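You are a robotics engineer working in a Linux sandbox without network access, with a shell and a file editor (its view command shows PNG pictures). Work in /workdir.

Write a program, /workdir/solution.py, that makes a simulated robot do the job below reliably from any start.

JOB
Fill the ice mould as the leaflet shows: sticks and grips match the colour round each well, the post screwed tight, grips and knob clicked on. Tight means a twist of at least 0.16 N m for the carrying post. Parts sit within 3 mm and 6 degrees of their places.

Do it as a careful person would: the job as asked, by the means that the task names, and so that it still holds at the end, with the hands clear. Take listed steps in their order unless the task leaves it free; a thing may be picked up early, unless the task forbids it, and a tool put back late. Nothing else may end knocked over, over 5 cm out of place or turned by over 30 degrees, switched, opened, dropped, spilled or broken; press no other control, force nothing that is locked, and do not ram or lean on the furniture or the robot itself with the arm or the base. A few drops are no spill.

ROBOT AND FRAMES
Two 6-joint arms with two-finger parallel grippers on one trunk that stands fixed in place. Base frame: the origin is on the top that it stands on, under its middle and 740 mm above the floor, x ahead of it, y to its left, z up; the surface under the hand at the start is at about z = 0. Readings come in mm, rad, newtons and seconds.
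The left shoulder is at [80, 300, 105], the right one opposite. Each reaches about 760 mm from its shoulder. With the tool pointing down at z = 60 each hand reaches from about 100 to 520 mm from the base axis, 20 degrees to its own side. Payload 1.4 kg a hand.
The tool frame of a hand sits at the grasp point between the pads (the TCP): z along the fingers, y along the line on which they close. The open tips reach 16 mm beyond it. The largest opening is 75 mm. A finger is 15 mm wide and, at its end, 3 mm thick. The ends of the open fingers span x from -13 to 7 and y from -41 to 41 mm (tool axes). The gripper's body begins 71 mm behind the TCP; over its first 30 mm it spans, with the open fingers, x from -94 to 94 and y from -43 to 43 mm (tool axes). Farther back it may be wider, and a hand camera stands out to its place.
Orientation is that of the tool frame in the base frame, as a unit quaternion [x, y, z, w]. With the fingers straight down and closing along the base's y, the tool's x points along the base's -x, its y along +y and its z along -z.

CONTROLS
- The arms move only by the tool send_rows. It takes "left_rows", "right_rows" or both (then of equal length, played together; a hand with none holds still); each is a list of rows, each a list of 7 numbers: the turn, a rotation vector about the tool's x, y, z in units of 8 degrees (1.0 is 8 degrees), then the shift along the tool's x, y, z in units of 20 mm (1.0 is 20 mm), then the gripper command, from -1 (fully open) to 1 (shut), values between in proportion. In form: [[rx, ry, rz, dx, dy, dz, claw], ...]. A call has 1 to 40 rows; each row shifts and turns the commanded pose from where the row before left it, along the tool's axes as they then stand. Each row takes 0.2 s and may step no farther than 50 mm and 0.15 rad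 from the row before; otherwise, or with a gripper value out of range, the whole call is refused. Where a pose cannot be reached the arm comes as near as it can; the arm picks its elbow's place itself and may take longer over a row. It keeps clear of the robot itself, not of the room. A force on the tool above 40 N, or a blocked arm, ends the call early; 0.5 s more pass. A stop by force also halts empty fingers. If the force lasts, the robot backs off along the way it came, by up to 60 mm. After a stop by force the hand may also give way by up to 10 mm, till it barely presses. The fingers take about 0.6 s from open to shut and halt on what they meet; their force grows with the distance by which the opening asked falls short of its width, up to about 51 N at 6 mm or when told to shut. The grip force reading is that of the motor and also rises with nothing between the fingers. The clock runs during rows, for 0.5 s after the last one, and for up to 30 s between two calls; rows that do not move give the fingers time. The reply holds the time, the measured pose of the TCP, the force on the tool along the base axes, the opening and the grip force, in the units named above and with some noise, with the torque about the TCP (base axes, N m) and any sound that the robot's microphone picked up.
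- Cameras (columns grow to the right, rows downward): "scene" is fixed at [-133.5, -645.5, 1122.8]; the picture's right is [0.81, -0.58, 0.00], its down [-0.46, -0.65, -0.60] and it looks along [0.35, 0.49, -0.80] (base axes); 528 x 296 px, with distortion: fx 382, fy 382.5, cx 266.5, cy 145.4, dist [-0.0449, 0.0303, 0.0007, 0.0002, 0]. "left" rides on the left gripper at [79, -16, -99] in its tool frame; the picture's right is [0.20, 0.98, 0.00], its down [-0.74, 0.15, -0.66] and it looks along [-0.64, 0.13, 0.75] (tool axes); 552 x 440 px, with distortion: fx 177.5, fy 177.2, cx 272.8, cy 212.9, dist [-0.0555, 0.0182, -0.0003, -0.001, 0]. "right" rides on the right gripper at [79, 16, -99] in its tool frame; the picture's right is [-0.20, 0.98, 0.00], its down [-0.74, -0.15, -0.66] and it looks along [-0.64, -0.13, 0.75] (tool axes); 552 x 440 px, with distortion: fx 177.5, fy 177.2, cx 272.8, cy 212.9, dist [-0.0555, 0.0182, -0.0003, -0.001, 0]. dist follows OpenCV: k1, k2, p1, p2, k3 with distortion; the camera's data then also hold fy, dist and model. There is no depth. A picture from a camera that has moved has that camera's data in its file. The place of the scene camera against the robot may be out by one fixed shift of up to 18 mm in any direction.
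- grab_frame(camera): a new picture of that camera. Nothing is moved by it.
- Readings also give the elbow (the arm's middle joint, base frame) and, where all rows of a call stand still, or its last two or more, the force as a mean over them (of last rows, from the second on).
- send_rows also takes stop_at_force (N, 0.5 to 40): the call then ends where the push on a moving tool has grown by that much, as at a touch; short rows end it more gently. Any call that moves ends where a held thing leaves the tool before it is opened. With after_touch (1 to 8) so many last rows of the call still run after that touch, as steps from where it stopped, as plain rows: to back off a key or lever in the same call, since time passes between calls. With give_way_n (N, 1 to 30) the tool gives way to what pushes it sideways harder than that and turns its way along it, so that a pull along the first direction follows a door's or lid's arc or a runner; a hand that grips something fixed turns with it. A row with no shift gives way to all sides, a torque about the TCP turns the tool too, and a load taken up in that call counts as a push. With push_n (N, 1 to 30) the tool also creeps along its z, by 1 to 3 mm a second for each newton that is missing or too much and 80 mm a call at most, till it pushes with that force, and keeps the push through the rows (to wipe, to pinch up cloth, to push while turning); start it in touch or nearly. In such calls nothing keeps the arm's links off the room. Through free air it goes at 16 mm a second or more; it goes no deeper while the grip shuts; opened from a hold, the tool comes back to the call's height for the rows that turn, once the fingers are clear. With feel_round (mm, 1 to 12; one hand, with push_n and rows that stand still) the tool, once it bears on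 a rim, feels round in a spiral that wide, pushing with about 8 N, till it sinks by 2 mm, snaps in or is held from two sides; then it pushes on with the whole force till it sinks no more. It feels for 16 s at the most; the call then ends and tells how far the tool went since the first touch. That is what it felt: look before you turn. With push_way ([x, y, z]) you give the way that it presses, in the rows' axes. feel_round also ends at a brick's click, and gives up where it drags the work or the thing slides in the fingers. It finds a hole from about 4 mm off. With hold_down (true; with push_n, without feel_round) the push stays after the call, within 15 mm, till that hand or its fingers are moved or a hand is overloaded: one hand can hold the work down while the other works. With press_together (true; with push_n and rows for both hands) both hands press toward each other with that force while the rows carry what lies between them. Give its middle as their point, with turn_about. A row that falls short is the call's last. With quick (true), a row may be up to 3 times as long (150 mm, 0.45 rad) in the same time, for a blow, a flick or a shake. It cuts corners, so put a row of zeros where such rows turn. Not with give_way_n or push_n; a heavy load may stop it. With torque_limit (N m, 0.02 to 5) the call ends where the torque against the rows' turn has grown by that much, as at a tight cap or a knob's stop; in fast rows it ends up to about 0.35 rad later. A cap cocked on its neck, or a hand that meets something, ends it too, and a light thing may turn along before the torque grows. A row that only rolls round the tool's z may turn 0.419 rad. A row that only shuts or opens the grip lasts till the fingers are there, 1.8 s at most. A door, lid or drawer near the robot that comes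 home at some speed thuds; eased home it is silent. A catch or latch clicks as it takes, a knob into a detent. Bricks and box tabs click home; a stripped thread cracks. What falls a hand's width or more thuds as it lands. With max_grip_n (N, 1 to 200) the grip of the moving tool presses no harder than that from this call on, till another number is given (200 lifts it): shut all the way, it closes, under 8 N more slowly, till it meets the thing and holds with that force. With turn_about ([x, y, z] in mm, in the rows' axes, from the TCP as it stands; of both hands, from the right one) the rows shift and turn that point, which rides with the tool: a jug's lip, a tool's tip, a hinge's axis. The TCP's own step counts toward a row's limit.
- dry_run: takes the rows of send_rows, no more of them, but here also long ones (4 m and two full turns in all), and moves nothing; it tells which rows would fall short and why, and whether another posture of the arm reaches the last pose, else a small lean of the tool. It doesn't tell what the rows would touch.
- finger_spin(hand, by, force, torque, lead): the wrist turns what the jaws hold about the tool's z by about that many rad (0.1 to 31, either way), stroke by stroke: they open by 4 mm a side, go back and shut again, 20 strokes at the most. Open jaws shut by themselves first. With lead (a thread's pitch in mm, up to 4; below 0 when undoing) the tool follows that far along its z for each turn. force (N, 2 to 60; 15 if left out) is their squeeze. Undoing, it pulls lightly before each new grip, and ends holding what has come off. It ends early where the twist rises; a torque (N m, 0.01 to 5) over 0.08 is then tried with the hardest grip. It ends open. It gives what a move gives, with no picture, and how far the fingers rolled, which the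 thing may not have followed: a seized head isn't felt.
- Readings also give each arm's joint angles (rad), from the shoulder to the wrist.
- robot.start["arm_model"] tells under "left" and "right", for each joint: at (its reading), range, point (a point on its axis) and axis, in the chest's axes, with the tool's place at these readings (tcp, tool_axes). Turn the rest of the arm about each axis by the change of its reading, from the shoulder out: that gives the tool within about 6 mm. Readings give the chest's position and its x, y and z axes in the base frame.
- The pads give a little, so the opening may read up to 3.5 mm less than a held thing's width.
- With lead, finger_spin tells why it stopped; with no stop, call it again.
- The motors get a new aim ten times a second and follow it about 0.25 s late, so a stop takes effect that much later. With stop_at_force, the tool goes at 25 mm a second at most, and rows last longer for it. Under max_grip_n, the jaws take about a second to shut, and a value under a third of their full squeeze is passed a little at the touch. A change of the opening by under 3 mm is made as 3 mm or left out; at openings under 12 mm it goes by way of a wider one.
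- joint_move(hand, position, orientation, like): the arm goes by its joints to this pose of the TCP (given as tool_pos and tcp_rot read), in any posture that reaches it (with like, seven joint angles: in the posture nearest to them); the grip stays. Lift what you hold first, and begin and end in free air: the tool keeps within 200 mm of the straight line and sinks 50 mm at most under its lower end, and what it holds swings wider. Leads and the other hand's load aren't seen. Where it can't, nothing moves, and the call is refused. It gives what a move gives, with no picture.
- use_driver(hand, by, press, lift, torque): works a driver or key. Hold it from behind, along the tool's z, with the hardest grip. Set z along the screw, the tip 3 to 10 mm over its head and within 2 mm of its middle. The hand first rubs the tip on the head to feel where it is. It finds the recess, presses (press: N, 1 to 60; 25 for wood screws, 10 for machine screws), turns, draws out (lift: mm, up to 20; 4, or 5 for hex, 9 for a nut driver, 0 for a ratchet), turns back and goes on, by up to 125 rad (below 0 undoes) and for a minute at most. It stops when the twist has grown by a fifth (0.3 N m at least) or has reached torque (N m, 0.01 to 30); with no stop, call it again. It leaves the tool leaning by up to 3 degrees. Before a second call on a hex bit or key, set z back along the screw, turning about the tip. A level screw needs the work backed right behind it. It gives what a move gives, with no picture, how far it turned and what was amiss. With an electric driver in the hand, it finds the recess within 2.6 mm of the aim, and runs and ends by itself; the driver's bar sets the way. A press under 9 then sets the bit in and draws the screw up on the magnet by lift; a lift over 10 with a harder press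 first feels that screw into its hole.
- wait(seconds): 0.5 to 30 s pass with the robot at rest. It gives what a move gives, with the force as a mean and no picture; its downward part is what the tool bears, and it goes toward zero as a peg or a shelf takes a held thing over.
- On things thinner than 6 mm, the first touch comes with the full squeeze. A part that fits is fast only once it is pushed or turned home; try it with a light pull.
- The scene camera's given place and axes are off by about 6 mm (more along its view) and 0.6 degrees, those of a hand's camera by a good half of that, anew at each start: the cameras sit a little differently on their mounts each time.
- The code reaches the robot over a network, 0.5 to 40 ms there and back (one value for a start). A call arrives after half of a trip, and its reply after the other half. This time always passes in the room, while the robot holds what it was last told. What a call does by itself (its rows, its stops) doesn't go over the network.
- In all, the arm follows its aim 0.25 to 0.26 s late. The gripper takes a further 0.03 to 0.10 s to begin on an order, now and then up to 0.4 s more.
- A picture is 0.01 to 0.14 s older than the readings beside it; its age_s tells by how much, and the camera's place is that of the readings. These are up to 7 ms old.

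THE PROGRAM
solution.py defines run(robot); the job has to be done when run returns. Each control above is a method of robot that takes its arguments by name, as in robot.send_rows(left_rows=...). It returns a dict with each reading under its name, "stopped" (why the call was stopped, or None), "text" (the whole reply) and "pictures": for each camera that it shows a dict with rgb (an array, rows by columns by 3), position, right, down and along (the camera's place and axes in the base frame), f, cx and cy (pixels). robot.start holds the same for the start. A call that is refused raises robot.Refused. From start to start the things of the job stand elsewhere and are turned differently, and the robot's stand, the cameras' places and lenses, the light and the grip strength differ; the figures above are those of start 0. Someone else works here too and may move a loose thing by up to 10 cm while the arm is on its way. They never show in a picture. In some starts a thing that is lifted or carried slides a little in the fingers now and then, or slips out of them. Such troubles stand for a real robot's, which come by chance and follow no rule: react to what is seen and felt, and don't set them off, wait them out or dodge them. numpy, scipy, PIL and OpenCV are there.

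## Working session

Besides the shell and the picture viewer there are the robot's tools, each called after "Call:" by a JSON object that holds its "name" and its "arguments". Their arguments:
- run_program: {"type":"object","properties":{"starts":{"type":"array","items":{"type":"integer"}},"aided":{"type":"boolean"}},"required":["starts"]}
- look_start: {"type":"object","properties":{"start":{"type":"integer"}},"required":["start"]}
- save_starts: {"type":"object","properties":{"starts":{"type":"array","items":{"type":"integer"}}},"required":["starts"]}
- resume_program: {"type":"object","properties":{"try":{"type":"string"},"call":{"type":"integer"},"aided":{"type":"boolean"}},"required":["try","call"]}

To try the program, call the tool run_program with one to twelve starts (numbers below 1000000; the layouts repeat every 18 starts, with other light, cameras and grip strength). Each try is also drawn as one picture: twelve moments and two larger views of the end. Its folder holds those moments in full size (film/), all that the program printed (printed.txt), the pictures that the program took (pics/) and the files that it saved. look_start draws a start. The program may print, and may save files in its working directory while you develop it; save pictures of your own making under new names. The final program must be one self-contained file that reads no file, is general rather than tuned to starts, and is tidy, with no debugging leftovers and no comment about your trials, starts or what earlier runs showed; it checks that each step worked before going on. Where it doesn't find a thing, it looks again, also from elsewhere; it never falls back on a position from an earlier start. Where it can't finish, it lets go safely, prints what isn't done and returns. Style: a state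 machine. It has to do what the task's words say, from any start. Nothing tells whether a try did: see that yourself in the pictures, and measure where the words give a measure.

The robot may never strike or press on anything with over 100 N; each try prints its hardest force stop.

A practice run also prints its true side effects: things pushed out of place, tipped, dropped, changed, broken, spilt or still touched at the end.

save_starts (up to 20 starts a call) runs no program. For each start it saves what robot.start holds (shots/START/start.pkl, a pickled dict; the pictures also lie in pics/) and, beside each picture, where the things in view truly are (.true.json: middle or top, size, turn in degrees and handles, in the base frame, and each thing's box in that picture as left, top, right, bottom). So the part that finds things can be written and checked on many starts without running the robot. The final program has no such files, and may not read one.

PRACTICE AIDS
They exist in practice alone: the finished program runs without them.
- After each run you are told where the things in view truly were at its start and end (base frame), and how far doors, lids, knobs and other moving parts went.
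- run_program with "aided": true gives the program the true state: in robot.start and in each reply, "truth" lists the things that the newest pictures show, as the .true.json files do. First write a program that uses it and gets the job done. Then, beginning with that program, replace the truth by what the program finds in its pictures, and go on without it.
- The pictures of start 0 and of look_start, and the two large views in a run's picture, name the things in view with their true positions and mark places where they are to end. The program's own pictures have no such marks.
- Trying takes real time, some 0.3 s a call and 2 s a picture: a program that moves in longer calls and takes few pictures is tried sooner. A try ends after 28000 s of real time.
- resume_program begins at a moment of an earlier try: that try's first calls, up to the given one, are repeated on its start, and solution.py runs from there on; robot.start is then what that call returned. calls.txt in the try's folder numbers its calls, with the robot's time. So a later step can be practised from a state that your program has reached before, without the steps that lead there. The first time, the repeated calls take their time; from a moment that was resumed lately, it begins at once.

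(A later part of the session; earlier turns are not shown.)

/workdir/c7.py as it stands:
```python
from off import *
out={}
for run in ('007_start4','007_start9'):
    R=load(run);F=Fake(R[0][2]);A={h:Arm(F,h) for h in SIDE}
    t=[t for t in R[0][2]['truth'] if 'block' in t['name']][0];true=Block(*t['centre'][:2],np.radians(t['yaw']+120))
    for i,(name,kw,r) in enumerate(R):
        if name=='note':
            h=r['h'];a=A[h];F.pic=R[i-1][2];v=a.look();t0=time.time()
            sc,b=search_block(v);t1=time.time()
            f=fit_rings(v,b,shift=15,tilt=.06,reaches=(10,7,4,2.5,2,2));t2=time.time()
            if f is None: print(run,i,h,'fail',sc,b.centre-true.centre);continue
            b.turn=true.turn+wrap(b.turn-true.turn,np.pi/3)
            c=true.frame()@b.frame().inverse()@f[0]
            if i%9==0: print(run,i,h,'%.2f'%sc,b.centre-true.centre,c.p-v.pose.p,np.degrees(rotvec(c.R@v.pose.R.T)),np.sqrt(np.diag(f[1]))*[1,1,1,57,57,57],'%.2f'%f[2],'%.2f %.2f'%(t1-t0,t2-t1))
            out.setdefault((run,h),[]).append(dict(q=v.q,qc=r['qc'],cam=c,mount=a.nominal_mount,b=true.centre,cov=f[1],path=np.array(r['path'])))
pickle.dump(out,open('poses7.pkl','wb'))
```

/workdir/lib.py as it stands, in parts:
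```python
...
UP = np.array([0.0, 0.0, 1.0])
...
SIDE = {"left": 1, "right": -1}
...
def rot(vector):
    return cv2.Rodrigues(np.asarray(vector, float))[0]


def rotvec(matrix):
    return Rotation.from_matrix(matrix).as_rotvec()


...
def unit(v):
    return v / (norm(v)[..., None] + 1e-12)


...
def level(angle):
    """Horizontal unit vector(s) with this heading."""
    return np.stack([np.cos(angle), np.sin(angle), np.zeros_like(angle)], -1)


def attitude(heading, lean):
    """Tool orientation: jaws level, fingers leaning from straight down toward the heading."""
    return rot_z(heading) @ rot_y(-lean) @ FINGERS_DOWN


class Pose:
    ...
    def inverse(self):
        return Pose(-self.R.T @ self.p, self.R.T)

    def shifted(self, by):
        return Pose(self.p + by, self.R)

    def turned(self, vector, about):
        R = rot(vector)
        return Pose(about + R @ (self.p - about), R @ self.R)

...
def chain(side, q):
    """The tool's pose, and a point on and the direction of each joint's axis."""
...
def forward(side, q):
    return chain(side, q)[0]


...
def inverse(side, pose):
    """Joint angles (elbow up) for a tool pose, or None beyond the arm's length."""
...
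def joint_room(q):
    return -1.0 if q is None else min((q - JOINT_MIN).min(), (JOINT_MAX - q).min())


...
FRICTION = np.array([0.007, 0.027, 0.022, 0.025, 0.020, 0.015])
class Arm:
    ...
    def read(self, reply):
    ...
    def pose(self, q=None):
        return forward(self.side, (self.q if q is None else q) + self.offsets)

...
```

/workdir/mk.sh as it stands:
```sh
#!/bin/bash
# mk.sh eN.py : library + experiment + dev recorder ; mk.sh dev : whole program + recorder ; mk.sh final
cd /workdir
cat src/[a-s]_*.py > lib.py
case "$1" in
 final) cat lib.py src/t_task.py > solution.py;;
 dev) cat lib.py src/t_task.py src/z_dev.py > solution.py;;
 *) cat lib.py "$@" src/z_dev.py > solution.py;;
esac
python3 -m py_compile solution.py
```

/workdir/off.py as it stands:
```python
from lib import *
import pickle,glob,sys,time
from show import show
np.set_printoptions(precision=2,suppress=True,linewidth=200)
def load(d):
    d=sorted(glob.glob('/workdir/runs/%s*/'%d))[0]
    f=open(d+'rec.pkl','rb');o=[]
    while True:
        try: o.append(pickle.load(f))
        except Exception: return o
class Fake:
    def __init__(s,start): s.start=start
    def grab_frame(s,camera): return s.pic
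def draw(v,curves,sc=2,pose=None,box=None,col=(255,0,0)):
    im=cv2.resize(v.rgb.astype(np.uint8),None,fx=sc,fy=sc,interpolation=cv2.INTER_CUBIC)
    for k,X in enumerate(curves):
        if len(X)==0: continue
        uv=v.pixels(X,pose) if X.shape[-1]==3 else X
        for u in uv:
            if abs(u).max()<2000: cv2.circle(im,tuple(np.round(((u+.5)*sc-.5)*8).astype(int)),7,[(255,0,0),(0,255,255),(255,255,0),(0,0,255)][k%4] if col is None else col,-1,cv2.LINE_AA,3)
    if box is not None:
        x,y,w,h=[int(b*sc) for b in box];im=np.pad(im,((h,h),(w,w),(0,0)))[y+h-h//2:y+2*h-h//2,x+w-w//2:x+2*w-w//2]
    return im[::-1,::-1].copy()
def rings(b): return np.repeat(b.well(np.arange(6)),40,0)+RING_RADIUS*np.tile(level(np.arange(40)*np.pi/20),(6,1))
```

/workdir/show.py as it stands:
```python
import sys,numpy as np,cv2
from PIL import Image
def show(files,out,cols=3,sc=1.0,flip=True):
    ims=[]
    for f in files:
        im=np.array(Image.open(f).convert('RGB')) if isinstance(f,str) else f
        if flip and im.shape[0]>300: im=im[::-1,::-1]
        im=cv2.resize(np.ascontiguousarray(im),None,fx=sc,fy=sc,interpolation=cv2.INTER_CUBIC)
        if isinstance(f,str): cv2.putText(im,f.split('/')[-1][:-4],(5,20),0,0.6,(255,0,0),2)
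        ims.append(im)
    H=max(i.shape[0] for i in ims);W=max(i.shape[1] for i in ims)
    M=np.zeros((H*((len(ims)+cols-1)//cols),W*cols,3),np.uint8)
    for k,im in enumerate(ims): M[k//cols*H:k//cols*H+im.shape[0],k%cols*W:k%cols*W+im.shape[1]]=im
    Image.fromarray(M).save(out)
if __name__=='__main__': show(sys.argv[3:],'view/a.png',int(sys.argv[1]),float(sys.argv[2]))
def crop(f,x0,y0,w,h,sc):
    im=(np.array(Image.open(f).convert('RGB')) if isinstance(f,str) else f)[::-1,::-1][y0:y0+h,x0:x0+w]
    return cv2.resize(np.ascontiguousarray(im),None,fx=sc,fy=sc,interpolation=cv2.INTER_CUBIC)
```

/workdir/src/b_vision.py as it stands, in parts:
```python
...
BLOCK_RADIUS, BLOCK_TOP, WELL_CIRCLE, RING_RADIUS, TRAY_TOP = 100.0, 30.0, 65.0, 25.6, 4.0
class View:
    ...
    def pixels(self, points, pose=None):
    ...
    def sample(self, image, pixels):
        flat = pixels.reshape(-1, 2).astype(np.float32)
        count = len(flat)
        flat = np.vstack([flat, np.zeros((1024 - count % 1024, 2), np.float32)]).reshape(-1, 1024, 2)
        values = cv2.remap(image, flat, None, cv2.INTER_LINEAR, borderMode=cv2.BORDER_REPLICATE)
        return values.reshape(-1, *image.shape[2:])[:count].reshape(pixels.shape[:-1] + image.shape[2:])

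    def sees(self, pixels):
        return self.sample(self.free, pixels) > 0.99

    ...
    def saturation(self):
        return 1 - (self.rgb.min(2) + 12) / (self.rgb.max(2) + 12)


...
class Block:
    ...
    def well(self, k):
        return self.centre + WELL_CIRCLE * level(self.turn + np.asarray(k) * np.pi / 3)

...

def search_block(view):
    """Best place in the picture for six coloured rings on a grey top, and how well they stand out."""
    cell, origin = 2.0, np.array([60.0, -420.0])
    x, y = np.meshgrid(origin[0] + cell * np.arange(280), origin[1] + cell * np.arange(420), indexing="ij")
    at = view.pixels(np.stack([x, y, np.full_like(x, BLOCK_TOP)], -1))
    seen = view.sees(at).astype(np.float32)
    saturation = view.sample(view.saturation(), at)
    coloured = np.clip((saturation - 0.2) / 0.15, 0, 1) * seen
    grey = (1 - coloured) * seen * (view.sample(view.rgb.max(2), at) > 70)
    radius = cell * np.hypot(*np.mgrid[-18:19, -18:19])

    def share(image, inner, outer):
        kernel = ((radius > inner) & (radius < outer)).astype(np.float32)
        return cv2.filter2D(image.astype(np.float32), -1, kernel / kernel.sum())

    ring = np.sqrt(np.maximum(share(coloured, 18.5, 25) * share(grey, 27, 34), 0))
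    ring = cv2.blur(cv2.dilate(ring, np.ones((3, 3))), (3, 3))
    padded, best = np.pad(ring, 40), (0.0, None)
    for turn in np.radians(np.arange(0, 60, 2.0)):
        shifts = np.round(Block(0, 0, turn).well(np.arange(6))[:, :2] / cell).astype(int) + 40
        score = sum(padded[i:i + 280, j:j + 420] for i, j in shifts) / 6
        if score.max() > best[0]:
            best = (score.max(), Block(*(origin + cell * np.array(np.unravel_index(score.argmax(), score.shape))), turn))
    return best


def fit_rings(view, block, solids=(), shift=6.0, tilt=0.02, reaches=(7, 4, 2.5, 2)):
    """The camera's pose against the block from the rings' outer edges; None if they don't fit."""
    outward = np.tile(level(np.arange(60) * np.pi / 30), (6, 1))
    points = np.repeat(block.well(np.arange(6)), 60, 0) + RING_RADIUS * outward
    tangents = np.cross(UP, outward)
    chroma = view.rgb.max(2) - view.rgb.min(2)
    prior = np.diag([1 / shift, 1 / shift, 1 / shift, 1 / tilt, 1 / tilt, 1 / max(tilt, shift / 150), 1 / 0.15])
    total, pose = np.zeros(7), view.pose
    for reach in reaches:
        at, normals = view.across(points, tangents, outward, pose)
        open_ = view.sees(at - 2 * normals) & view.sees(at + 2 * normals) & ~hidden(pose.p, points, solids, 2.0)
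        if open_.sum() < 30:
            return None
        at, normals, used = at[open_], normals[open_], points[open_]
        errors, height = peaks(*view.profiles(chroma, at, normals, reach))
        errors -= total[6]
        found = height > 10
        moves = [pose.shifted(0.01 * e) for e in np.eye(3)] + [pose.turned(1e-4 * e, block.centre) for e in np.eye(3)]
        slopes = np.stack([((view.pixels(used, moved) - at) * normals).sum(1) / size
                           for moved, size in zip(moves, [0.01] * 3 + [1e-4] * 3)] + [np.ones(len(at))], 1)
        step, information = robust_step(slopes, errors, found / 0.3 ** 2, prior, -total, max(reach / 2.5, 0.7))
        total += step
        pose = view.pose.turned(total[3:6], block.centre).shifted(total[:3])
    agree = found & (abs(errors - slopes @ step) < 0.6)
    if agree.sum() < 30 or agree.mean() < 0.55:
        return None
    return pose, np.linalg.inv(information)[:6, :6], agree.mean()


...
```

View /workdir/view/a.png

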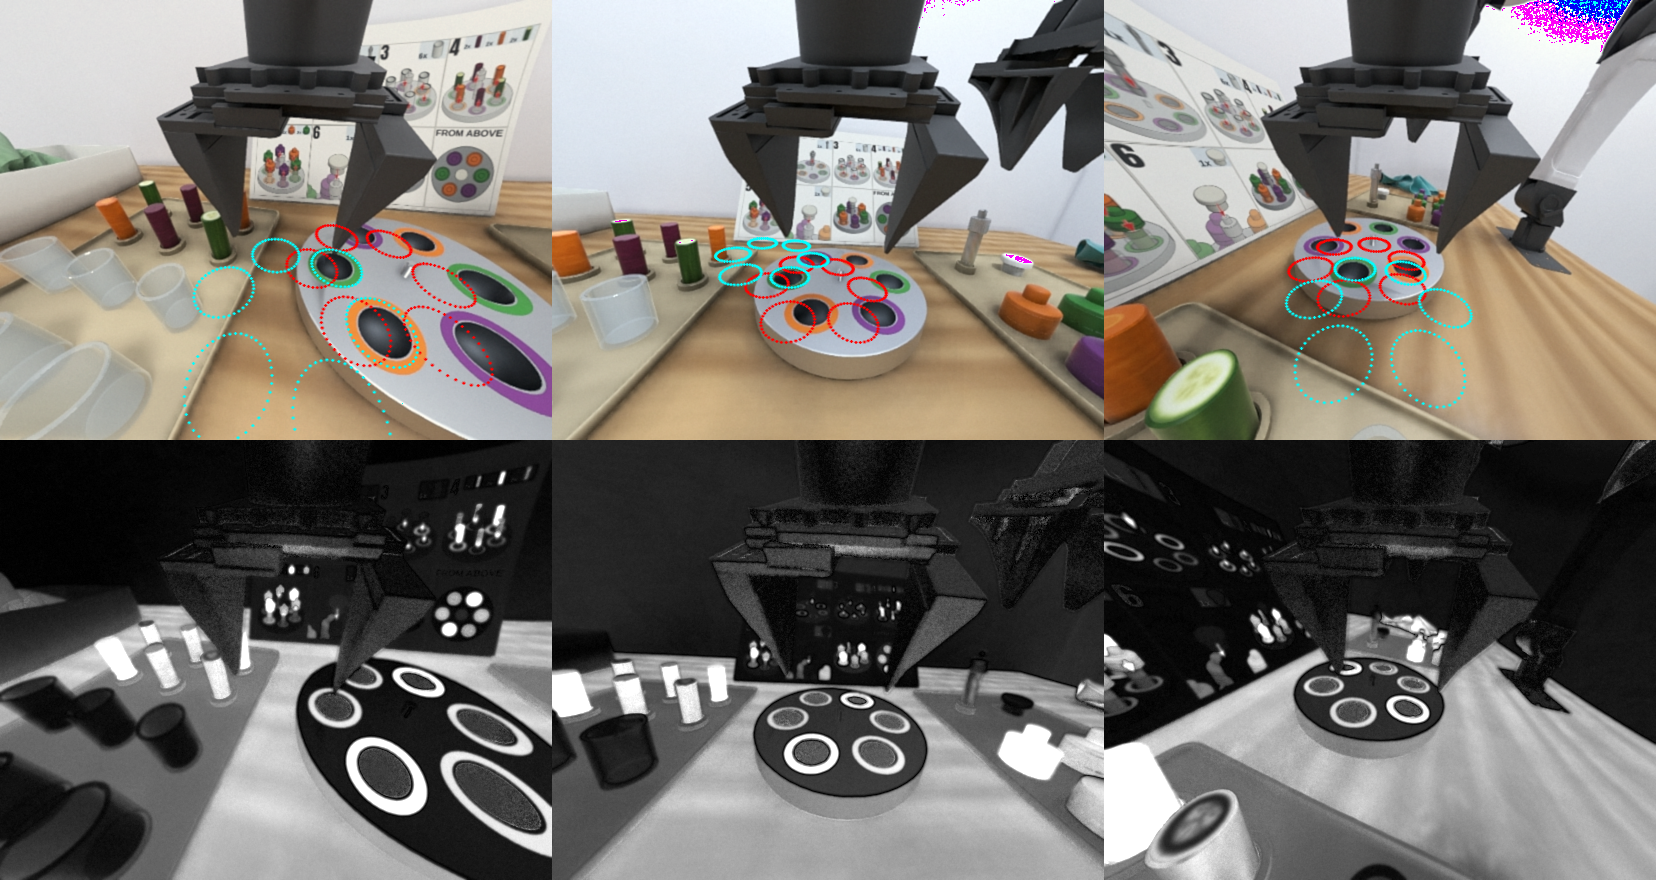

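```bash
cd /workdir && sed -i 's/im=cv2.resize(v.rgb.astype(np.uint8)/im=cv2.resize(np.clip(v.rgb,0,255).astype(np.uint8)/' off.py && python3 - <<'E'
s=open('/workdir/src/b_vision.py').read()
a=s.index('def search_block');b=s.index('def fit_rings')
s=s[:a]+'''def search_block(view, pose):
    """How well six coloured rings stand out at their best place in the picture, and that place."""
    cell, origin = 2.0, np.array([60.0, -380.0])
    x, y = np.meshgrid(origin[0] + cell * np.arange(260), origin[1] + cell * np.arange(360), indexing="ij")
    at = view.pixels(np.stack([x, y, np.full_like(x, BLOCK_TOP)], -1), pose)
    seen = view.sees(at)
    coloured = np.clip((view.sample(view.saturation(), at) - 0.22) / 0.13, 0, 1)
    radius = cell * np.hypot(*np.mgrid[-18:19, -18:19])

    def share(image, inner, outer):
        kernel = ((radius > inner) & (radius < outer)).astype(np.float32)
        return cv2.filter2D(image.astype(np.float32), -1, kernel / kernel.sum())

    ring = share(coloured * seen, 18.5, 25) - share(np.where(seen, coloured, 1), 27, 34)
    ring = cv2.blur(cv2.dilate(np.maximum(ring, 0), np.ones((3, 3))), (3, 3))
    padded, best = np.pad(ring, 40), (-1.0, None)
    for turn in np.radians(np.arange(0, 60, 2.0)):
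        shifts = np.round(Block(0, 0, turn).well(np.arange(6))[:, :2] / cell).astype(int) + 40
        score = sum(padded[i:i + 260, j:j + 360] for i, j in shifts) / 6
        if score.max() > best[0]:
            best = (score.max(), Block(*(origin + cell * np.array(np.unravel_index(score.argmax(), score.shape))), turn))
    return best


'''+s[b:]
open('/workdir/src/b_vision.py','w').write(s)
s=open('/workdir/c7.py').read()
s=s.replace("sc,b=search_block(v);","P=[v.pose.turned(t*np.cross(UP,unit(v.pose.R[:,2]*[1,1,0])),v.pose.p).shifted(UP*u) for t,u in ((0,0),(.05,-8),(-.05,8),(.1,-16),(-.1,16))];(sc,b),v0=max(((search_block(v,p),p) for p in P),key=lambda t:t[0][0]);v.pose,v0=v0,v.pose;").replace("            b.turn=","            v.pose=v0;b.turn=")
s=s.replace("if i%9==0: print","if i%9==0 or sc<.5 or f[2]<.85: print")
open('/workdir/c7.py','w').write(s)
E
./mk.sh e4.py && python3 c7.py
```

```text
007_start4 41 left 0.47 [  5. -29.   0.] [-0.65  7.44 -3.21] [4.05 0.1  3.68] [0.08 0.03 0.07 0.04 0.05 0.03] 0.88 0.17 0.03
007_start4 56 left 0.66 [-15. -21.   0.] [ 3.04 14.26  0.73] [4.61 0.29 3.8 ] [0.06 0.07 0.08 0.05 0.04 0.03] 0.79 0.17 0.03
007_start4 72 right 0.75 [9. 1. 0.] [-3.36  4.63  2.53] [-2.   -2.04  0.88] [0.07 0.04 0.09 0.05 0.05 0.03] 0.98 0.18 0.03
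007_start4 81 right 0.77 [-1. -1.  0.] [-3.42  3.96  5.24] [-2.28 -1.09  1.44] [0.06 0.05 0.1  0.06 0.06 0.03] 0.95 0.18 0.03
007_start4 90 right 0.58 [17. -1.  0.] [-4.54  3.56  3.04] [-1.9  -1.7   0.65] [0.13 0.04 0.12 0.05 0.06 0.04] 1.00 0.18 0.03
007_start4 99 right 0.71 [-3. -1.  0.] [-4.34  3.88  4.49] [-2.07 -1.22  1.53] [0.1  0.05 0.15 0.08 0.08 0.04] 0.95 0.18 0.03
007_start4 108 right 0.71 [13. -1.  0.] [-3.71  4.45  3.09] [-1.82 -1.62  1.  ] [0.09 0.04 0.13 0.07 0.07 0.04] 1.00 0.18 0.03
007_start4 117 right 0.59 [-9.  1.  0.] [-3.91  3.4   5.38] [-2.28 -1.8   0.9 ] [0.11 0.04 0.13 0.07 0.07 0.04] 0.98 0.18 0.03
007_start4 126 right 0.57 [-5. -1.  0.] [-3.98  4.54  2.23] [-2.02 -1.46  1.16] [0.04 0.02 0.04 0.04 0.04 0.02] 0.95 0.18 0.03
007_start4 135 right 0.75 [1. 3. 0.] [-4.36  0.05  7.95] [-2.69 -1.06  0.5 ] [0.1  0.12 0.12 0.05 0.05 0.04] 0.96 0.18 0.03
007_start9 72 right 0.73 [ 15. -23.   0.] [-16.41  19.56  -2.52] [ 3.99 -3.94 -2.39] [0.09 0.03 0.12 0.07 0.07 0.04] 1.00 0.17 0.03
007_start9 81 right 0.68 [ 11. -27.   0.] [-20.03  21.83  -5.87] [ 3.71 -3.74 -2.48] [0.05 0.03 0.07 0.04 0.04 0.02] 1.00 0.18 0.03
007_start9 90 right 0.63 [ 21. -19.   0.] [-16.11  19.82  -1.93] [ 3.96 -3.4  -2.42] [0.05 0.02 0.05 0.03 0.03 0.02] 1.00 0.17 0.03
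007_start9 99 right 0.69 [  7. -27.   0.] [-18.59  21.77  -3.04] [ 4.03 -3.36 -2.51] [0.06 0.03 0.08 0.04 0.04 0.03] 1.00 0.18 0.03
007_start9 108 right 0.76 [  9. -13.   0.] [-15.28  16.64  -4.29] [ 2.69 -4.48 -1.98] [0.06 0.05 0.09 0.06 0.06 0.03] 0.98 0.17 0.03
007_start9 117 right 0.61 [ 23. -27.   0.] [-17.98  22.52   2.5 ] [ 4.9  -2.89 -2.19] [0.13 0.03 0.11 0.05 0.05 0.04] 1.00 0.18 0.03
007_start9 126 right 0.60 [ 1. -7.  0.] [-12.74  13.46   3.59] [ 1.96 -4.08 -2.31] [0.03 0.06 0.08 0.05 0.04 0.03] 1.00 0.17 0.02
007_start9 135 right 0.73 [ 15. -21.   0.] [-15.66  19.83   0.47] [ 4.1  -3.49 -2.68] [0.06 0.02 0.07 0.04 0.04 0.03] 1.00 0.19 0.03
```

```bash
cd /workdir && cat >> src/b_vision.py <<'E'
E
cat > c9.py <<'E'
from off import *
D=pickle.load(open('poses7.pkl','rb'))
shape,X=pickle.load(open('fing.pkl','rb'))
def grav(h,q):
    T,P,ax=chain(h,q)
    ms=[(1.4,(P[1]+P[2])/2,1),(1.0,(P[2]+P[3])/2,2),(.45,P[3],3),(.4,P[4],4),(.7,T([-40,0,-95]),5)]
    return np.array([sum(np.cross(c-P[j],[0,0,-9.81*m/1000])@ax[j] for m,c,l in ms if l>=j) for j in range(6)])
for key,V in D.items():
    h=key[1];mx=X[2*int(key[0][9:])+(h=='right')]
    for v in V:
        v['g']=grav(h,v['q']);v['s']=np.clip((v['qc']-v['q'])/FRICTION,-1,1)
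    qm=np.mean([v['q'] for v in V],0);gm=np.mean([v['g'] for v in V],0)
    def res(x,V):
        o=[]
        for v in V:
            T=forward(h,v['q']+(x[:6]+x[16:22]*v['g']+x[22:28]*v['s']+x[28:34]*(v['q']-qm)+x[37:43]*np.tanh(v['g']/.1))/1000)@Pose(v['mount'].p+x[6:9],rot(x[9:12]/1000)@v['mount'].R)
            T=T.turned(np.r_[x[34:36],0]/1000,np.array([60,300*SIDE[h],0])).turned(UP*x[15]/1000,v['b']).shifted(x[12:15])
            E=T@v['cam'].inverse();o+=list(E(v['b'])-v['b'])+list(rotvec(E.R)*150)
        return np.array(o)
    print(key,'finger mount',mx,'g',gm,np.std([v['g'] for v in V],0))
    for name,sg in (('dir',[10]*12+[1e-3]*15),('freez',[10]*12+[1e-3]*15),('base',[10]*12+[1e-3]*6+[20]*3+[1e-3]*6),('gain',[10]*12+[30]*6+[1e-3]*9),('gsign',[10]*12+[1e-3]*9+[4]*6),('freemount',[10]*12+[1e-3]*15)):
        base=[50]*6+([.5]*3+[3]*3 if name!='freemount' else [4]*3+[6]*3)+[3,3,10 if name in('freez','base') else .3,30];x0=np.zeros(43);x0[6:12]=mx
        r=least_squares(lambda x:np.r_[res(x,V)/.3,(x-x0)/np.array(base+sg)],x0);x=r.x
        print('  %9s'%name,res(r.x,V).reshape(-1,6).std(0),'mount',x[6:12],'z %.1f'%x[14],'sag',x[17:21],'dir',x[22:28],x[28:34] if name=='gain' else x[37:] if name=='gsign' else x[34:36])
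E
python3 c9.py
```

```text
('007_start4', 'left') finger mount [ 4.07  3.09  3.97 -3.74  0.13  0.05] g [ 0.    9.97  5.36  0.39 -0.   -0.  ] [0.   1.1  0.17 0.13 0.08 0.  ]
        dir [0.84 0.62 1.   0.38 0.29 0.33] mount [ 4.63  2.3   2.08 -4.83 -3.47  3.14] z 0.2 sag [ 1.45  0.89  3.59 33.89] dir [-3.57 -1.3   0.56 -0.58 -3.38 -1.74] [ 0. -0.]
      freez [0.87 0.61 1.01 0.35 0.28 0.32] mount [ 4.86  2.36  2.58 -4.88 -3.51  2.77] z 2.4 sag [ 1.3  -0.45  6.4  32.82] dir [-3.58 -1.29  0.59 -0.54 -3.41 -1.71] [ 0. -0.]
       base [0.54 0.7  0.51 0.24 0.19 0.15] mount [ 4.77  2.85  2.62 -3.16 -3.15  0.57] z 3.0 sag [ 1.    0.02  6.36 29.14] dir [-3.55 -1.17  1.26  0.38 -2.96 -1.44] [ 11.38 -15.67]
       gain [0.57 0.48 0.96 0.36 0.21 0.31] mount [ 5.38  2.15  3.19 -4.36 -5.28  3.48] z 0.2 sag [ 0.83 -0.95 14.63 -0.69] dir [-3.54 -2.6  -1.16 -1.94 -3.56 -2.71] [  5.69  20.39  21.45  17.36 -12.91   3.11]
      gsign [0.82 0.61 1.01 0.39 0.29 0.36] mount [ 4.49  2.31  2.38 -4.77 -5.75  3.14] z 0.2 sag [ 1.5   0.42  4.94 15.17] dir [-3.6  -1.27  0.57 -0.52 -3.25 -1.54] [-0.   -0.02 -0.05 -2.94  4.66  0.12]
  freemount [0.85 0.62 1.01 0.36 0.27 0.3 ] mount [ 4.35  1.84  0.09 -5.01 -2.72 -0.47] z -0.1 sag [ 1.26 -0.13  1.08 21.68] dir [-3.66 -1.39  0.53 -0.58 -3.41 -1.93] [ 0. -0.]
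('007_start4', 'right') finger mount [-1.76  2.45  0.11 -3.57  3.9  -0.36] g [ 0.    6.59  5.37  0.33 -0.   -0.  ] [0.   1.67 0.17 0.15 0.06 0.  ]
        dir [0.53 0.47 0.44 0.31 0.26 0.18] mount [ 0.01  2.64 -2.23 -3.82  6.33 -0.1 ] z 0.5 sag [ 0.98 10.47  5.19  1.63] dir [-2.62 -1.05 -0.2  -0.71 -2.99 -1.1 ] [-0. -0.]
      freez [0.56 0.4  0.43 0.31 0.26 0.18] mount [ 0.3   2.78 -1.2  -3.74  6.15 -0.53] z 4.4 sag [0.83 8.76 7.17 2.82] dir [-2.68 -1.08 -0.18 -0.52 -3.05 -1.15] [-0. -0.]
       base [0.49 0.39 0.36 0.26 0.24 0.13] mount [ 0.19  2.59 -1.26 -5.5   7.31  0.24] z 4.6 sag [0.55 7.31 7.93 9.32] dir [-2.79 -1.24 -0.25 -0.68 -2.86 -1.39] [ -0.62 -13.  ]
       gain [0.29 0.39 0.35 0.31 0.3  0.18] mount [ 0.13  2.61 -1.45 -3.17  4.83  0.12] z 0.3 sag [ 4.82  3.1   3.91 -1.28] dir [-2.71 -1.59 -0.82 -0.75 -3.04 -0.84] [  0.5  -19.46  14.55   4.79  -4.85  -0.02]
      gsign [0.53 0.47 0.44 0.31 0.26 0.18] mount [ 0.    2.62 -2.18 -3.85  6.03 -0.01] z 0.4 sag [ 0.98 10.61  4.42 -1.48] dir [-2.63 -1.08 -0.23 -0.78 -2.95 -1.08] [-0.   -0.   -0.51  3.37  0.74  0.01]
  freemount [0.53 0.39 0.42 0.28 0.22 0.18] mount [-0.04  2.69 -5.2  -4.1   6.83 -0.64] z 0.1 sag [  0.66   7.8    0.38 -13.78] dir [-2.69 -0.89 -0.03 -0.41 -2.8  -1.33] [-0. -0.]
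('007_start9', 'left') finger mount [ 0.5   0.35  0.33 -0.12  0.79 -2.48] g [ 0.    7.98  5.38  0.35 -0.02 -0.  ] [0.   1.28 0.14 0.15 0.07 0.  ]
        dir [0.55 0.7  0.7  0.21 0.16 0.21] mount [ 1.65 -0.35 -1.53 -3.04 -1.41 -0.24] z 0.4 sag [ 0.56  2.04  4.09 29.89] dir [-3.49 -1.14  0.11 -0.52 -3.   -1.97] [ 0. -0.]
      freez [0.57 0.66 0.71 0.19 0.16 0.2 ] mount [ 2.01 -0.32 -0.7  -3.14 -1.4  -0.57] z 3.5 sag [ 0.43  0.43  8.06 29.3 ] dir [-3.54 -1.16  0.17 -0.35 -3.03 -1.87] [ 0. -0.]
       base [0.39 0.68 0.52 0.16 0.14 0.12] mount [ 2.    0.02 -0.81 -1.45 -0.05 -2.07] z 3.8 sag [ 0.31  0.13  7.89 24.5 ] dir [-3.71 -0.79  0.44 -0.28 -2.72 -1.7 ] [ 6.94 -8.43]
       gain [0.4  0.37 0.57 0.25 0.15 0.2 ] mount [ 2.03 -0.32 -0.67 -3.07 -2.01 -0.6 ] z 0.3 sag [ 7.02 -5.61 11.22 -0.43] dir [-3.44 -1.97 -0.93 -0.74 -2.82 -1.92] [  1.07 -38.17  17.64   9.59 -12.98   0.87]
      gsign [0.55 0.65 0.69 0.22 0.15 0.24] mount [ 1.49 -0.29 -1.19 -2.88 -4.37 -0.42] z 0.3 sag [0.68 1.24 7.63 9.7 ] dir [-3.57 -1.22 -0.03 -0.51 -2.68 -1.76] [-0.    0.06 -0.22 -8.49  5.9   0.12]
  freemount [0.56 0.67 0.7  0.24 0.15 0.19] mount [ 1.56 -0.75 -3.36 -3.18 -1.04 -2.99] z 0.1 sag [ 0.43  1.09  1.74 19.37] dir [-3.63 -1.19  0.12 -0.42 -3.   -2.07] [ 0. -0.]
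('007_start9', 'right') finger mount [-1.04  0.61  4.24 -0.87  2.2  -0.59] g [ 0.    6.    5.38  0.34 -0.01  0.  ] [0.   1.45 0.16 0.15 0.05 0.  ]
        dir [0.53 0.56 0.49 0.27 0.24 0.14] mount [-0.38  1.3   1.93  2.35  2.14 -3.02] z 0.6 sag [ 0.39 12.14 -5.11  7.95] dir [-3.11 -0.01 -0.3  -1.35 -2.31 -0.81] [-0. -0.]
      freez [0.53 0.46 0.49 0.3  0.22 0.12] mount [ 0.15  1.32  3.34  1.8   1.95 -2.74] z 6.0 sag [ 0.25  9.59 -0.46  8.36] dir [-3.31 -0.04 -0.26 -1.1  -2.4  -1.  ] [-0. -0.]
       base [0.49 0.49 0.46 0.31 0.21 0.14] mount [-0.09  1.24  3.34  0.96  3.05 -2.57] z 6.0 sag [ 0.06 10.09 -0.65 10.91] dir [-3.19 -0.1  -0.18 -0.93 -2.37 -0.95] [ 2.57 -7.33]
       gain [0.43 0.37 0.25 0.28 0.3  0.16] mount [ 0.12  1.4   3.27  2.47  0.44 -3.1 ] z 0.2 sag [ 1.83  2.43 -4.98 -0.45] dir [-3.65 -0.8  -1.14 -1.37 -2.56 -1.56] [ 8.2   3.84 16.3  -2.3  -3.58  1.99]
      gsign [0.53 0.57 0.49 0.26 0.25 0.14] mount [-0.41  1.29  2.    2.32  1.48 -2.97] z 0.6 sag [ 0.42 11.88 -4.97  1.75] dir [-3.06 -0.02 -0.29 -1.35 -2.23 -0.79] [ 0.    0.06 -0.63  0.61  1.51  0.07]
  freemount [0.52 0.49 0.49 0.25 0.24 0.16] mount [-0.61  1.97 -1.31  2.68  2.46 -0.35] z 0.2 sag [ 0.18  9.61 -8.87 -5.57] dir [-3.03 -0.03 -0.25 -1.12 -2.13 -1.  ] [-0. -0.]
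```

```bash
cd /workdir && cat > c10.py <<'E'
from off import *
D=pickle.load(open('poses7.pkl','rb'))
shape,X=pickle.load(open('fing.pkl','rb'))
rng=np.random.default_rng(0)
from c9g import grav
tot={}
for key,V in D.items():
    h=key[1];mx=X[2*int(key[0][9:])+(h=='right')]
    for v in V:
        v['g']=grav(h,v['q']);v['s']=np.clip((v['qc']-v['q'])/FRICTION,-1,1)
    qm=np.array([.4,.3,1.2,1.,1.57,0])
    def res(x,V):
        o=[]
        for v in V:
            T=forward(h,v['q']+(x[:6]+x[16:22]*v['g']+x[22:28]*v['s']+x[28:34]*(v['q']-qm))/1000)@Pose(v['mount'].p+x[6:9],rot(x[9:12]/1000)@v['mount'].R)
            T=T.turned(np.r_[x[34:36],0]/1000,np.array([60,300*SIDE[h],0])).turned(UP*x[15]/1000,v['b']).shifted(x[12:15])
            E=T@v['cam'].inverse();o+=list(E(v['b'])-v['b'])+list(rotvec(E.R)*150)
        return np.array(o)
    e=1e-3
    for name,sg,z in (('min',[e]*6+[1]*6+[e]*8,e),('sag',[2]*6+[1]*6+[e]*8,e),('gain',[e]*6+[1]*6+[15]*6+[e]*2,e),('gainbase',[e]*6+[1]*6+[15]*6+[10]*2,4),('base',[e]*6+[1]*6+[e]*6+[10]*2,4),('all',[3]*6+[1]*6+[15]*6+[10]*2,4)):
        base=[50]*6+[.7]*3+[3]*3+[3,3,z,30];x0=np.zeros(36);x0[6:12]=mx;x0[22:28]=[-3.2,-1,-.5,-.7,-2.8,-1.5]
        cv=[]
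        for k in range(3):
            tr=V[k::3];te=[v for i,v in enumerate(V) if i%3!=k]
            r=least_squares(lambda x:np.r_[res(x,tr)/np.tile([.4]*3+[.25]*3,len(tr)),(x-x0)/np.array(base+sg)],x0);cv.append(res(r.x,te))
        c=np.sqrt((np.concatenate(cv).reshape(-1,6)**2).mean(0));tot.setdefault(name,[]).append(c)
        r=least_squares(lambda x:np.r_[res(x,V)/np.tile([.4]*3+[.25]*3,len(V)),(x-x0)/np.array(base+sg)],x0)
        if name in('gainbase',):print(key,name,c,res(r.x,V).reshape(-1,6).std(0),r.x[14],r.x[17:20],r.x[22:])
for k,v in tot.items(): print(k,np.mean(v,0))
E
(echo "from off import *"; sed -n '/^def grav/,/return/p' c9.py) > c9g.py; python3 c10.py
```

```text
('007_start4', 'left') gainbase [0.87 1.11 0.7  0.37 0.33 0.23] [0.37 0.38 0.35 0.31 0.16 0.15] -1.3648918598831004 [0. 0. 0.] [ -3.52  -2.43  -0.26  -0.88  -3.17  -1.87   6.83  17.94  16.18   4.08  -3.12   1.12   9.29 -17.71]
('007_start4', 'right') gainbase [0.65 0.45 0.5  0.36 0.43 0.24] [0.24 0.29 0.26 0.22 0.25 0.13] 2.332927918150448 [0. 0. 0.] [ -3.1   -1.38  -0.59  -0.49  -2.91  -1.27   1.54  13.76  15.81   4.44  -6.84   0.48  -3.79 -13.24]
('007_start9', 'left') gainbase [0.42 0.58 0.44 0.51 0.17 0.2 ] [0.22 0.31 0.25 0.29 0.12 0.09] -0.08734853495782889 [0. 0. 0.] [-3.7  -1.81 -0.76 -0.36 -2.69 -1.08  0.73 11.43 15.99  2.22 -4.79 -1.62  7.61 -9.42]
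('007_start9', 'right') gainbase [0.71 0.74 0.54 0.43 0.38 0.28] [0.4  0.36 0.29 0.24 0.23 0.15] 3.402892391986605 [0. 0. 0.] [-3.47 -1.04 -1.05 -1.17 -2.56 -1.77  6.83 15.68 16.09  2.04 -5.97  2.42  1.59 -6.65]
min [1.08 1.08 1.04 0.39 0.31 0.26]
sag [1.12 1.03 1.03 0.41 0.37 0.26]
gain [0.97 0.86 0.98 0.5  0.44 0.35]
gainbase [0.66 0.72 0.55 0.42 0.33 0.24]
base [0.97 1.06 0.77 0.31 0.26 0.18]
all [0.65 0.7  0.48 0.4  0.32 0.24]
```

```bash
cd /workdir && cat > c11.py <<'E'
from off import *
D=pickle.load(open('poses7.pkl','rb'))
shape,X=pickle.load(open('fing.pkl','rb'))
from c9g import grav
tot={}
for key,V in D.items():
    h=key[1];mx=X[2*int(key[0][9:])+(h=='right')]
    for v in V:
        v['g']=grav(h,v['q']);v['s']=np.clip((v['qc']-v['q'])/FRICTION,-1,1)
    qm=np.array([.4,.3,1.2,1.,1.57,0])
    def res(x,V):
        o=[]
        for v in V:
            q=v['q']+(x[:6]+x[16:22]*v['g']+x[22:28]*v['s']+x[28:34]*(v['q']-qm))/1000
            T,P,ax=chain(h,q)
            T=T.shifted(x[37]*unit(P[2]-P[1])+x[38]*unit(P[3]-P[2])+x[39]*unit(P[4]-P[3])+x[40]*T.R[:,2]+x[41]*T.R[:,0]+x[42]*ax[1])
            T=T.turned(x[43]/1000*np.cross(ax[1],UP),P[1]).turned(x[44]/1000*unit(P[3]-P[2]),P[2]).turned(x[45]/1000*unit(P[2]-P[1]),P[2])
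            T=T@Pose(v['mount'].p+x[6:9],rot(x[9:12]/1000)@v['mount'].R)
            T=T.turned(np.r_[x[34:36],0]/1000,np.array([60,300*SIDE[h],0])).turned(UP*x[15]/1000,v['b']).shifted(x[12:15])
            b=np.r_[v['b'][:2],30];c=Pose(b+(v['cam'].p-b)*(1+x[36]/1000),v['cam'].R)
            E=T@c.inverse();o+=list(E(v['b'])-v['b'])+list(rotvec(E.R)*150)
        return np.array(o)
    e=1e-3
    for name,idx,s in (('min',[],0),('scale',[36,14],[30,4]),('scale+base',[36,14,34,35],[30,4,10,10]),('len',[37,38,39,40,41,42,14],[4]*7),('twist',[43,44,45,42,14],[30,30,30,5,4]),('twist+scale',[43,44,45,42,14,36],[30,30,30,5,4,30]),('tw+sc+sag',[43,44,45,42,14,36,17,18,19,20],[30,30,30,5,4,30,3,3,10,10])):
        sg=np.full(46,e);sg[:16]=[50]*6+[.7]*3+[3]*3+[3,3,e,30];sg[22:28]=1;sg[idx]=s;x0=np.zeros(46);x0[6:12]=mx;x0[22:28]=[-3.2,-1,-.5,-.7,-2.8,-1.5]
        r=least_squares(lambda x:np.r_[res(x,V)/np.tile([.4]*3+[.25]*3,len(V)),(x-x0)/sg],x0)
        c=res(r.x,V).reshape(-1,6).std(0);tot.setdefault(name,[]).append(np.r_[c,r.x[idx]])
for k,v in tot.items(): print(k);print(np.array(v))
E
python3 c11.py
```

```text
min
[[0.91 0.78 1.18 0.29 0.21 0.31]
 [0.64 0.5  0.51 0.29 0.21 0.17]
 [0.6  0.71 0.81 0.21 0.17 0.2 ]
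 [0.54 0.59 0.65 0.25 0.2  0.12]]
scale
[[  0.75   0.61   1.1    0.29   0.17   0.3  -16.09  -1.41]
 [  0.37   0.48   0.39   0.29   0.2    0.19 -15.31   2.23]
 [  0.5    0.45   0.7    0.22   0.17   0.19 -15.84  -0.21]
 [  0.41   0.4    0.37   0.25   0.19   0.11 -16.82   4.29]]
scale+base
[[  0.43   0.36   0.41   0.16   0.12   0.12 -17.27  -1.43   9.05 -18.16]
 [  0.23   0.34   0.22   0.19   0.17   0.13 -17.2    2.12  -4.86 -12.32]
 [  0.32   0.29   0.33   0.18   0.13   0.15 -16.99  -0.01   7.27  -8.98]
 [  0.37   0.38   0.31   0.23   0.19   0.14 -17.7    4.11  -0.9   -5.56]]
len
[[ 0.66  0.5   1.07  0.27  0.17  0.3   6.36  1.72  1.25 -0.85  2.02 -4.13 -2.16]
 [ 0.24  0.34  0.39  0.29  0.21  0.18  4.13  2.3  -2.12 -0.24  2.83  2.44  0.32]
 [ 0.46  0.35  0.67  0.18  0.18  0.19  5.39  2.72 -0.72 -0.01  2.75 -2.77  0.14]
 [ 0.42  0.28  0.34  0.25  0.19  0.11  3.25  4.02 -3.66  0.98  2.28  1.32  2.91]]
twist
[[  0.55   0.83   1.2    0.27   0.23   0.13  16.28  -0.93   5.36  -2.29   3.38]
 [  0.59   0.5    0.5    0.28   0.21   0.13 -10.74   3.11  -3.46  -1.39   3.81]
 [  0.41   0.73   0.83   0.19   0.18   0.13   9.62  -2.32   3.3   -0.74   2.12]
 [  0.55   0.51   0.62   0.22   0.2    0.13  -0.71   2.02  -4.42  -0.83   5.3 ]]
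twist+scale
[[  0.46   0.5    1.15   0.28   0.19   0.12  17.12  -0.45   1.58  -1.69  -0.9  -15.97]
 [  0.23   0.36   0.39   0.27   0.21   0.14 -11.76   2.59  -3.85   0.85   2.14 -17.12]
 [  0.35   0.32   0.73   0.18   0.18   0.14  10.11  -2.07   3.52  -1.38   0.27 -16.59]
 [  0.41   0.35   0.37   0.24   0.18   0.13  -3.33   2.48  -3.25   0.85   3.85 -17.71]]
tw+sc+sag
[[  0.36   0.41   1.09   0.29   0.16   0.12  17.45  -0.2    2.71  -2.04  -0.23 -16.51   1.06  -2.04   9.74   4.93]
 [  0.14   0.28   0.37   0.26   0.19   0.13 -11.44   2.8   -3.74   0.45   2.41 -16.03   0.95   1.51   8.38   4.09]
 [  0.23   0.29   0.67   0.18   0.14   0.12  10.67  -1.86   3.49  -1.02   1.54 -17.25   0.73  -0.2    8.75  12.6 ]
 [  0.39   0.31   0.28   0.2    0.2    0.11  -2.48   1.57  -3.68   1.48   3.97 -19.     1.14   1.7    5.25   7.14]]
```

```bash
cd /workdir
cat > f1.py <<'E'
from off import *
import json
def hand(gap,s):
    P=[]
    for sg in (1,-1):
        for z in np.linspace(16,-58,11):
            t=np.interp(z,[-58,-50,-12,16],[24,23,7,2.5]);xb=max(-5-(16-z)*.92,-75)
            for u in np.linspace(0,1,max(2,int((7-xb)/9)+1)):
                P.append([7+u*(xb-7),sg*(gap/2+t*(1-u)+2.5*u),z])
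            P.append([7,sg*gap/2,z]);P.append([xb,sg*gap/2,z])
        for x in np.linspace(-80,7,9):
            for z in (-58,-68): P+=[[x,sg*(gap/2+24),z],[x,sg*gap/2,z],[x,sg*gap/4,z]]
    for x in np.linspace(-90,10,11):
        for y in np.linspace(-43,43,9):
            for z in (-71,-81,-91,-101):
                if z==-71 or x in(-90,10) or abs(y)==43: P.append([x,y,z])
    for z in np.arange(-110,-200,-10):
        for a in np.arange(20)*np.pi/10: P.append([-44+33*np.cos(a),33*np.sin(a),z])
    for x in np.linspace(-10,90,11):
        for dy in (-9,9): P.append([x,-s*18*max(x,0)/95+dy,-112])
    for d in np.random.default_rng(0).normal(size=(40,3)): P.append(np.array([93,-s*18,-110])+19*unit(d))
    return np.array(P,float)
def clear(P,cyl):
    d=np.hypot(P[:,None,0]-cyl[:,0],P[:,None,1]-cyl[:,1])-cyl[:,2];h=P[:,None,2]-cyl[:,3]
    return np.where((d>0)&(h>0),np.hypot(d,h),np.maximum(d,h)).min()
if __name__=='__main__':
  for st in range(18):
    t=[t for t in json.load(open('shots/%d/pics/000_scene.true.json'%st))['things']+json.load(open('shots/%d/pics/000_left.true.json'%st))['things']+json.load(open('shots/%d/pics/000_right.true.json'%st))['things'] if 'block' in t['name']][0]
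    c=np.array([*t['centre'][:2],0]);W=c+64*level(np.radians(t['yaw']+120)+np.arange(6)*np.pi/3)
    line='%2d %s '%(st,c[:2])
    for name,h,gap,z0,z1,ntop,nr in (('tubeL','left',42,50,85,55,17),('stickL','left',30,68,118,55,17),('stickR','right',30,68,118,55,17),('nubR','right',26,92,120,69,17)):
        H=hand(gap,SIDE[h]);o=[]
        for k,w in enumerate(W):
            cyl=np.array([[*c[:2],100,30],[*c[:2],10,110],[*c[:2],14,132.5],[*c[:2],6,144]]+[[*W[j,:2],nr,ntop] for j in range(6) if j!=k])
            best=-99
            for lean in np.radians(np.arange(-25,50,5)):
                for hd in np.radians(np.arange(-180,180,7.5)):
                    R=attitude(hd,lean)
                    if min(joint_room(inverse(h,Pose(w+UP*z,R))) for z in (z1+8,z0))<.08: continue
                    best=max(best,clear(Pose(w+UP*z0,R)(H[H[:,2]<10]),cyl))
            o.append(int(best))
        line+=' %s %s'%(name,o)
    print(line)
E
time python3 f1.py
```

```text
 0 [353. -12.]  tubeL [11, 11, 11, 11, 9, 9] stickL [27, 28, 28, 28, 18, 15] stickR [21, 26, 27, 26, 29, 26] nubR [26, 31, 34, 34, 34, 32]
 1 [288. -51.]  tubeL [11, 11, 11, 11, 10, 9] stickL [28, 29, 28, 27, 20, 16] stickR [28, 28, 29, 29, 28, 29] nubR [32, 32, 34, 34, 34, 34]
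 2 [ 255. -143.]  tubeL [10, 11, 11, 8, 3, 7] stickL [26, 28, 27, 26, 7, 16] stickR [29, 29, 29, 27, 29, 29] nubR [33, 34, 34, 34, 34, 34]
 3 [374.  10.]  tubeL [11, 11, 11, 11, 10, 9] stickL [26, 29, 26, 27, 26, 15] stickR [15, 18, 28, 28, 28, 27] nubR [24, 30, 34, 34, 34, 33]
 4 [371. -97.]  tubeL [8, 11, 11, 9, 5, 2] stickL [26, 27, 28, 26, 12, 3] stickR [26, 26, 29, 27, 29, 28] nubR [32, 32, 34, 34, 34, 32]
 5 [373.  -7.]  tubeL [10, 11, 11, 11, 10, 7] stickL [26, 27, 26, 27, 26, 15] stickR [15, 21, 27, 28, 29, 27] nubR [26, 31, 34, 34, 34, 33]
 6 [352.  12.]  tubeL [11, 11, 11, 11, 10, 9] stickL [28, 29, 28, 28, 23, 21] stickR [15, 23, 27, 27, 29, 27] nubR [26, 31, 34, 34, 34, 32]
 7 [356. -84.]  tubeL [9, 11, 11, 9, 5, 5] stickL [26, 28, 28, 26, 13, 10] stickR [26, 27, 29, 26, 29, 28] nubR [32, 32, 34, 34, 34, 32]
 8 [ 393. -128.]  tubeL [8, 9, 10, 8, 2, -7] stickL [26, 26, 26, 26, 4, -7] stickR [26, 28, 29, 26, 28, 26] nubR [32, 32, 34, 34, 34, 32]
 9 [305. -55.]  tubeL [11, 11, 11, 11, 9, 9] stickL [27, 29, 28, 28, 18, 15] stickR [26, 28, 29, 27, 29, 29] nubR [32, 32, 34, 34, 34, 34]
10 [301.  11.]  tubeL [11, 11, 11, 11, 11, 10] stickL [29, 29, 27, 29, 26, 26] stickR [21, 21, 29, 29, 29, 29] nubR [31, 31, 34, 34, 34, 34]
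11 [313. -59.]  tubeL [11, 11, 11, 11, 9, 9] stickL [27, 28, 29, 27, 16, 17] stickR [26, 27, 28, 26, 29, 28] nubR [32, 32, 34, 34, 34, 34]
12 [293.   8.]  tubeL [11, 11, 11, 11, 11, 11] stickL [29, 29, 29, 29, 26, 26] stickR [20, 26, 28, 28, 29, 29] nubR [31, 32, 34, 34, 34, 34]
13 [295. -44.]  tubeL [11, 11, 11, 11, 10, 9] stickL [28, 29, 28, 27, 21, 15] stickR [26, 28, 29, 29, 29, 29] nubR [32, 32, 34, 34, 34, 34]
14 [ 369. -148.]  tubeL [8, 9, 9, 8, 0, -3] stickL [26, 26, 26, 26, 0, -8] stickR [26, 29, 29, 26, 29, 29] nubR [32, 34, 34, 34, 34, 33]
15 [313.  45.]  tubeL [11, 11, 11, 11, 11, 11] stickL [29, 29, 28, 29, 26, 26] stickR [15, 21, 27, 27, 29, 27] nubR [26, 31, 34, 34, 34, 33]
16 [384.   1.]  tubeL [10, 11, 10, 11, 10, 5] stickL [26, 27, 26, 27, 26, 8] stickR [15, 19, 27, 29, 29, 27] nubR [26, 31, 34, 34, 34, 33]
17 [344.   3.]  tubeL [11, 11, 11, 11, 10, 10] stickL [28, 29, 28, 29, 21, 21] stickR [15, 26, 28, 26, 29, 26] nubR [26, 31, 34, 34, 34, 32]
real	0m32.862s
user	0m32.871s
sys	0m0.058s
```

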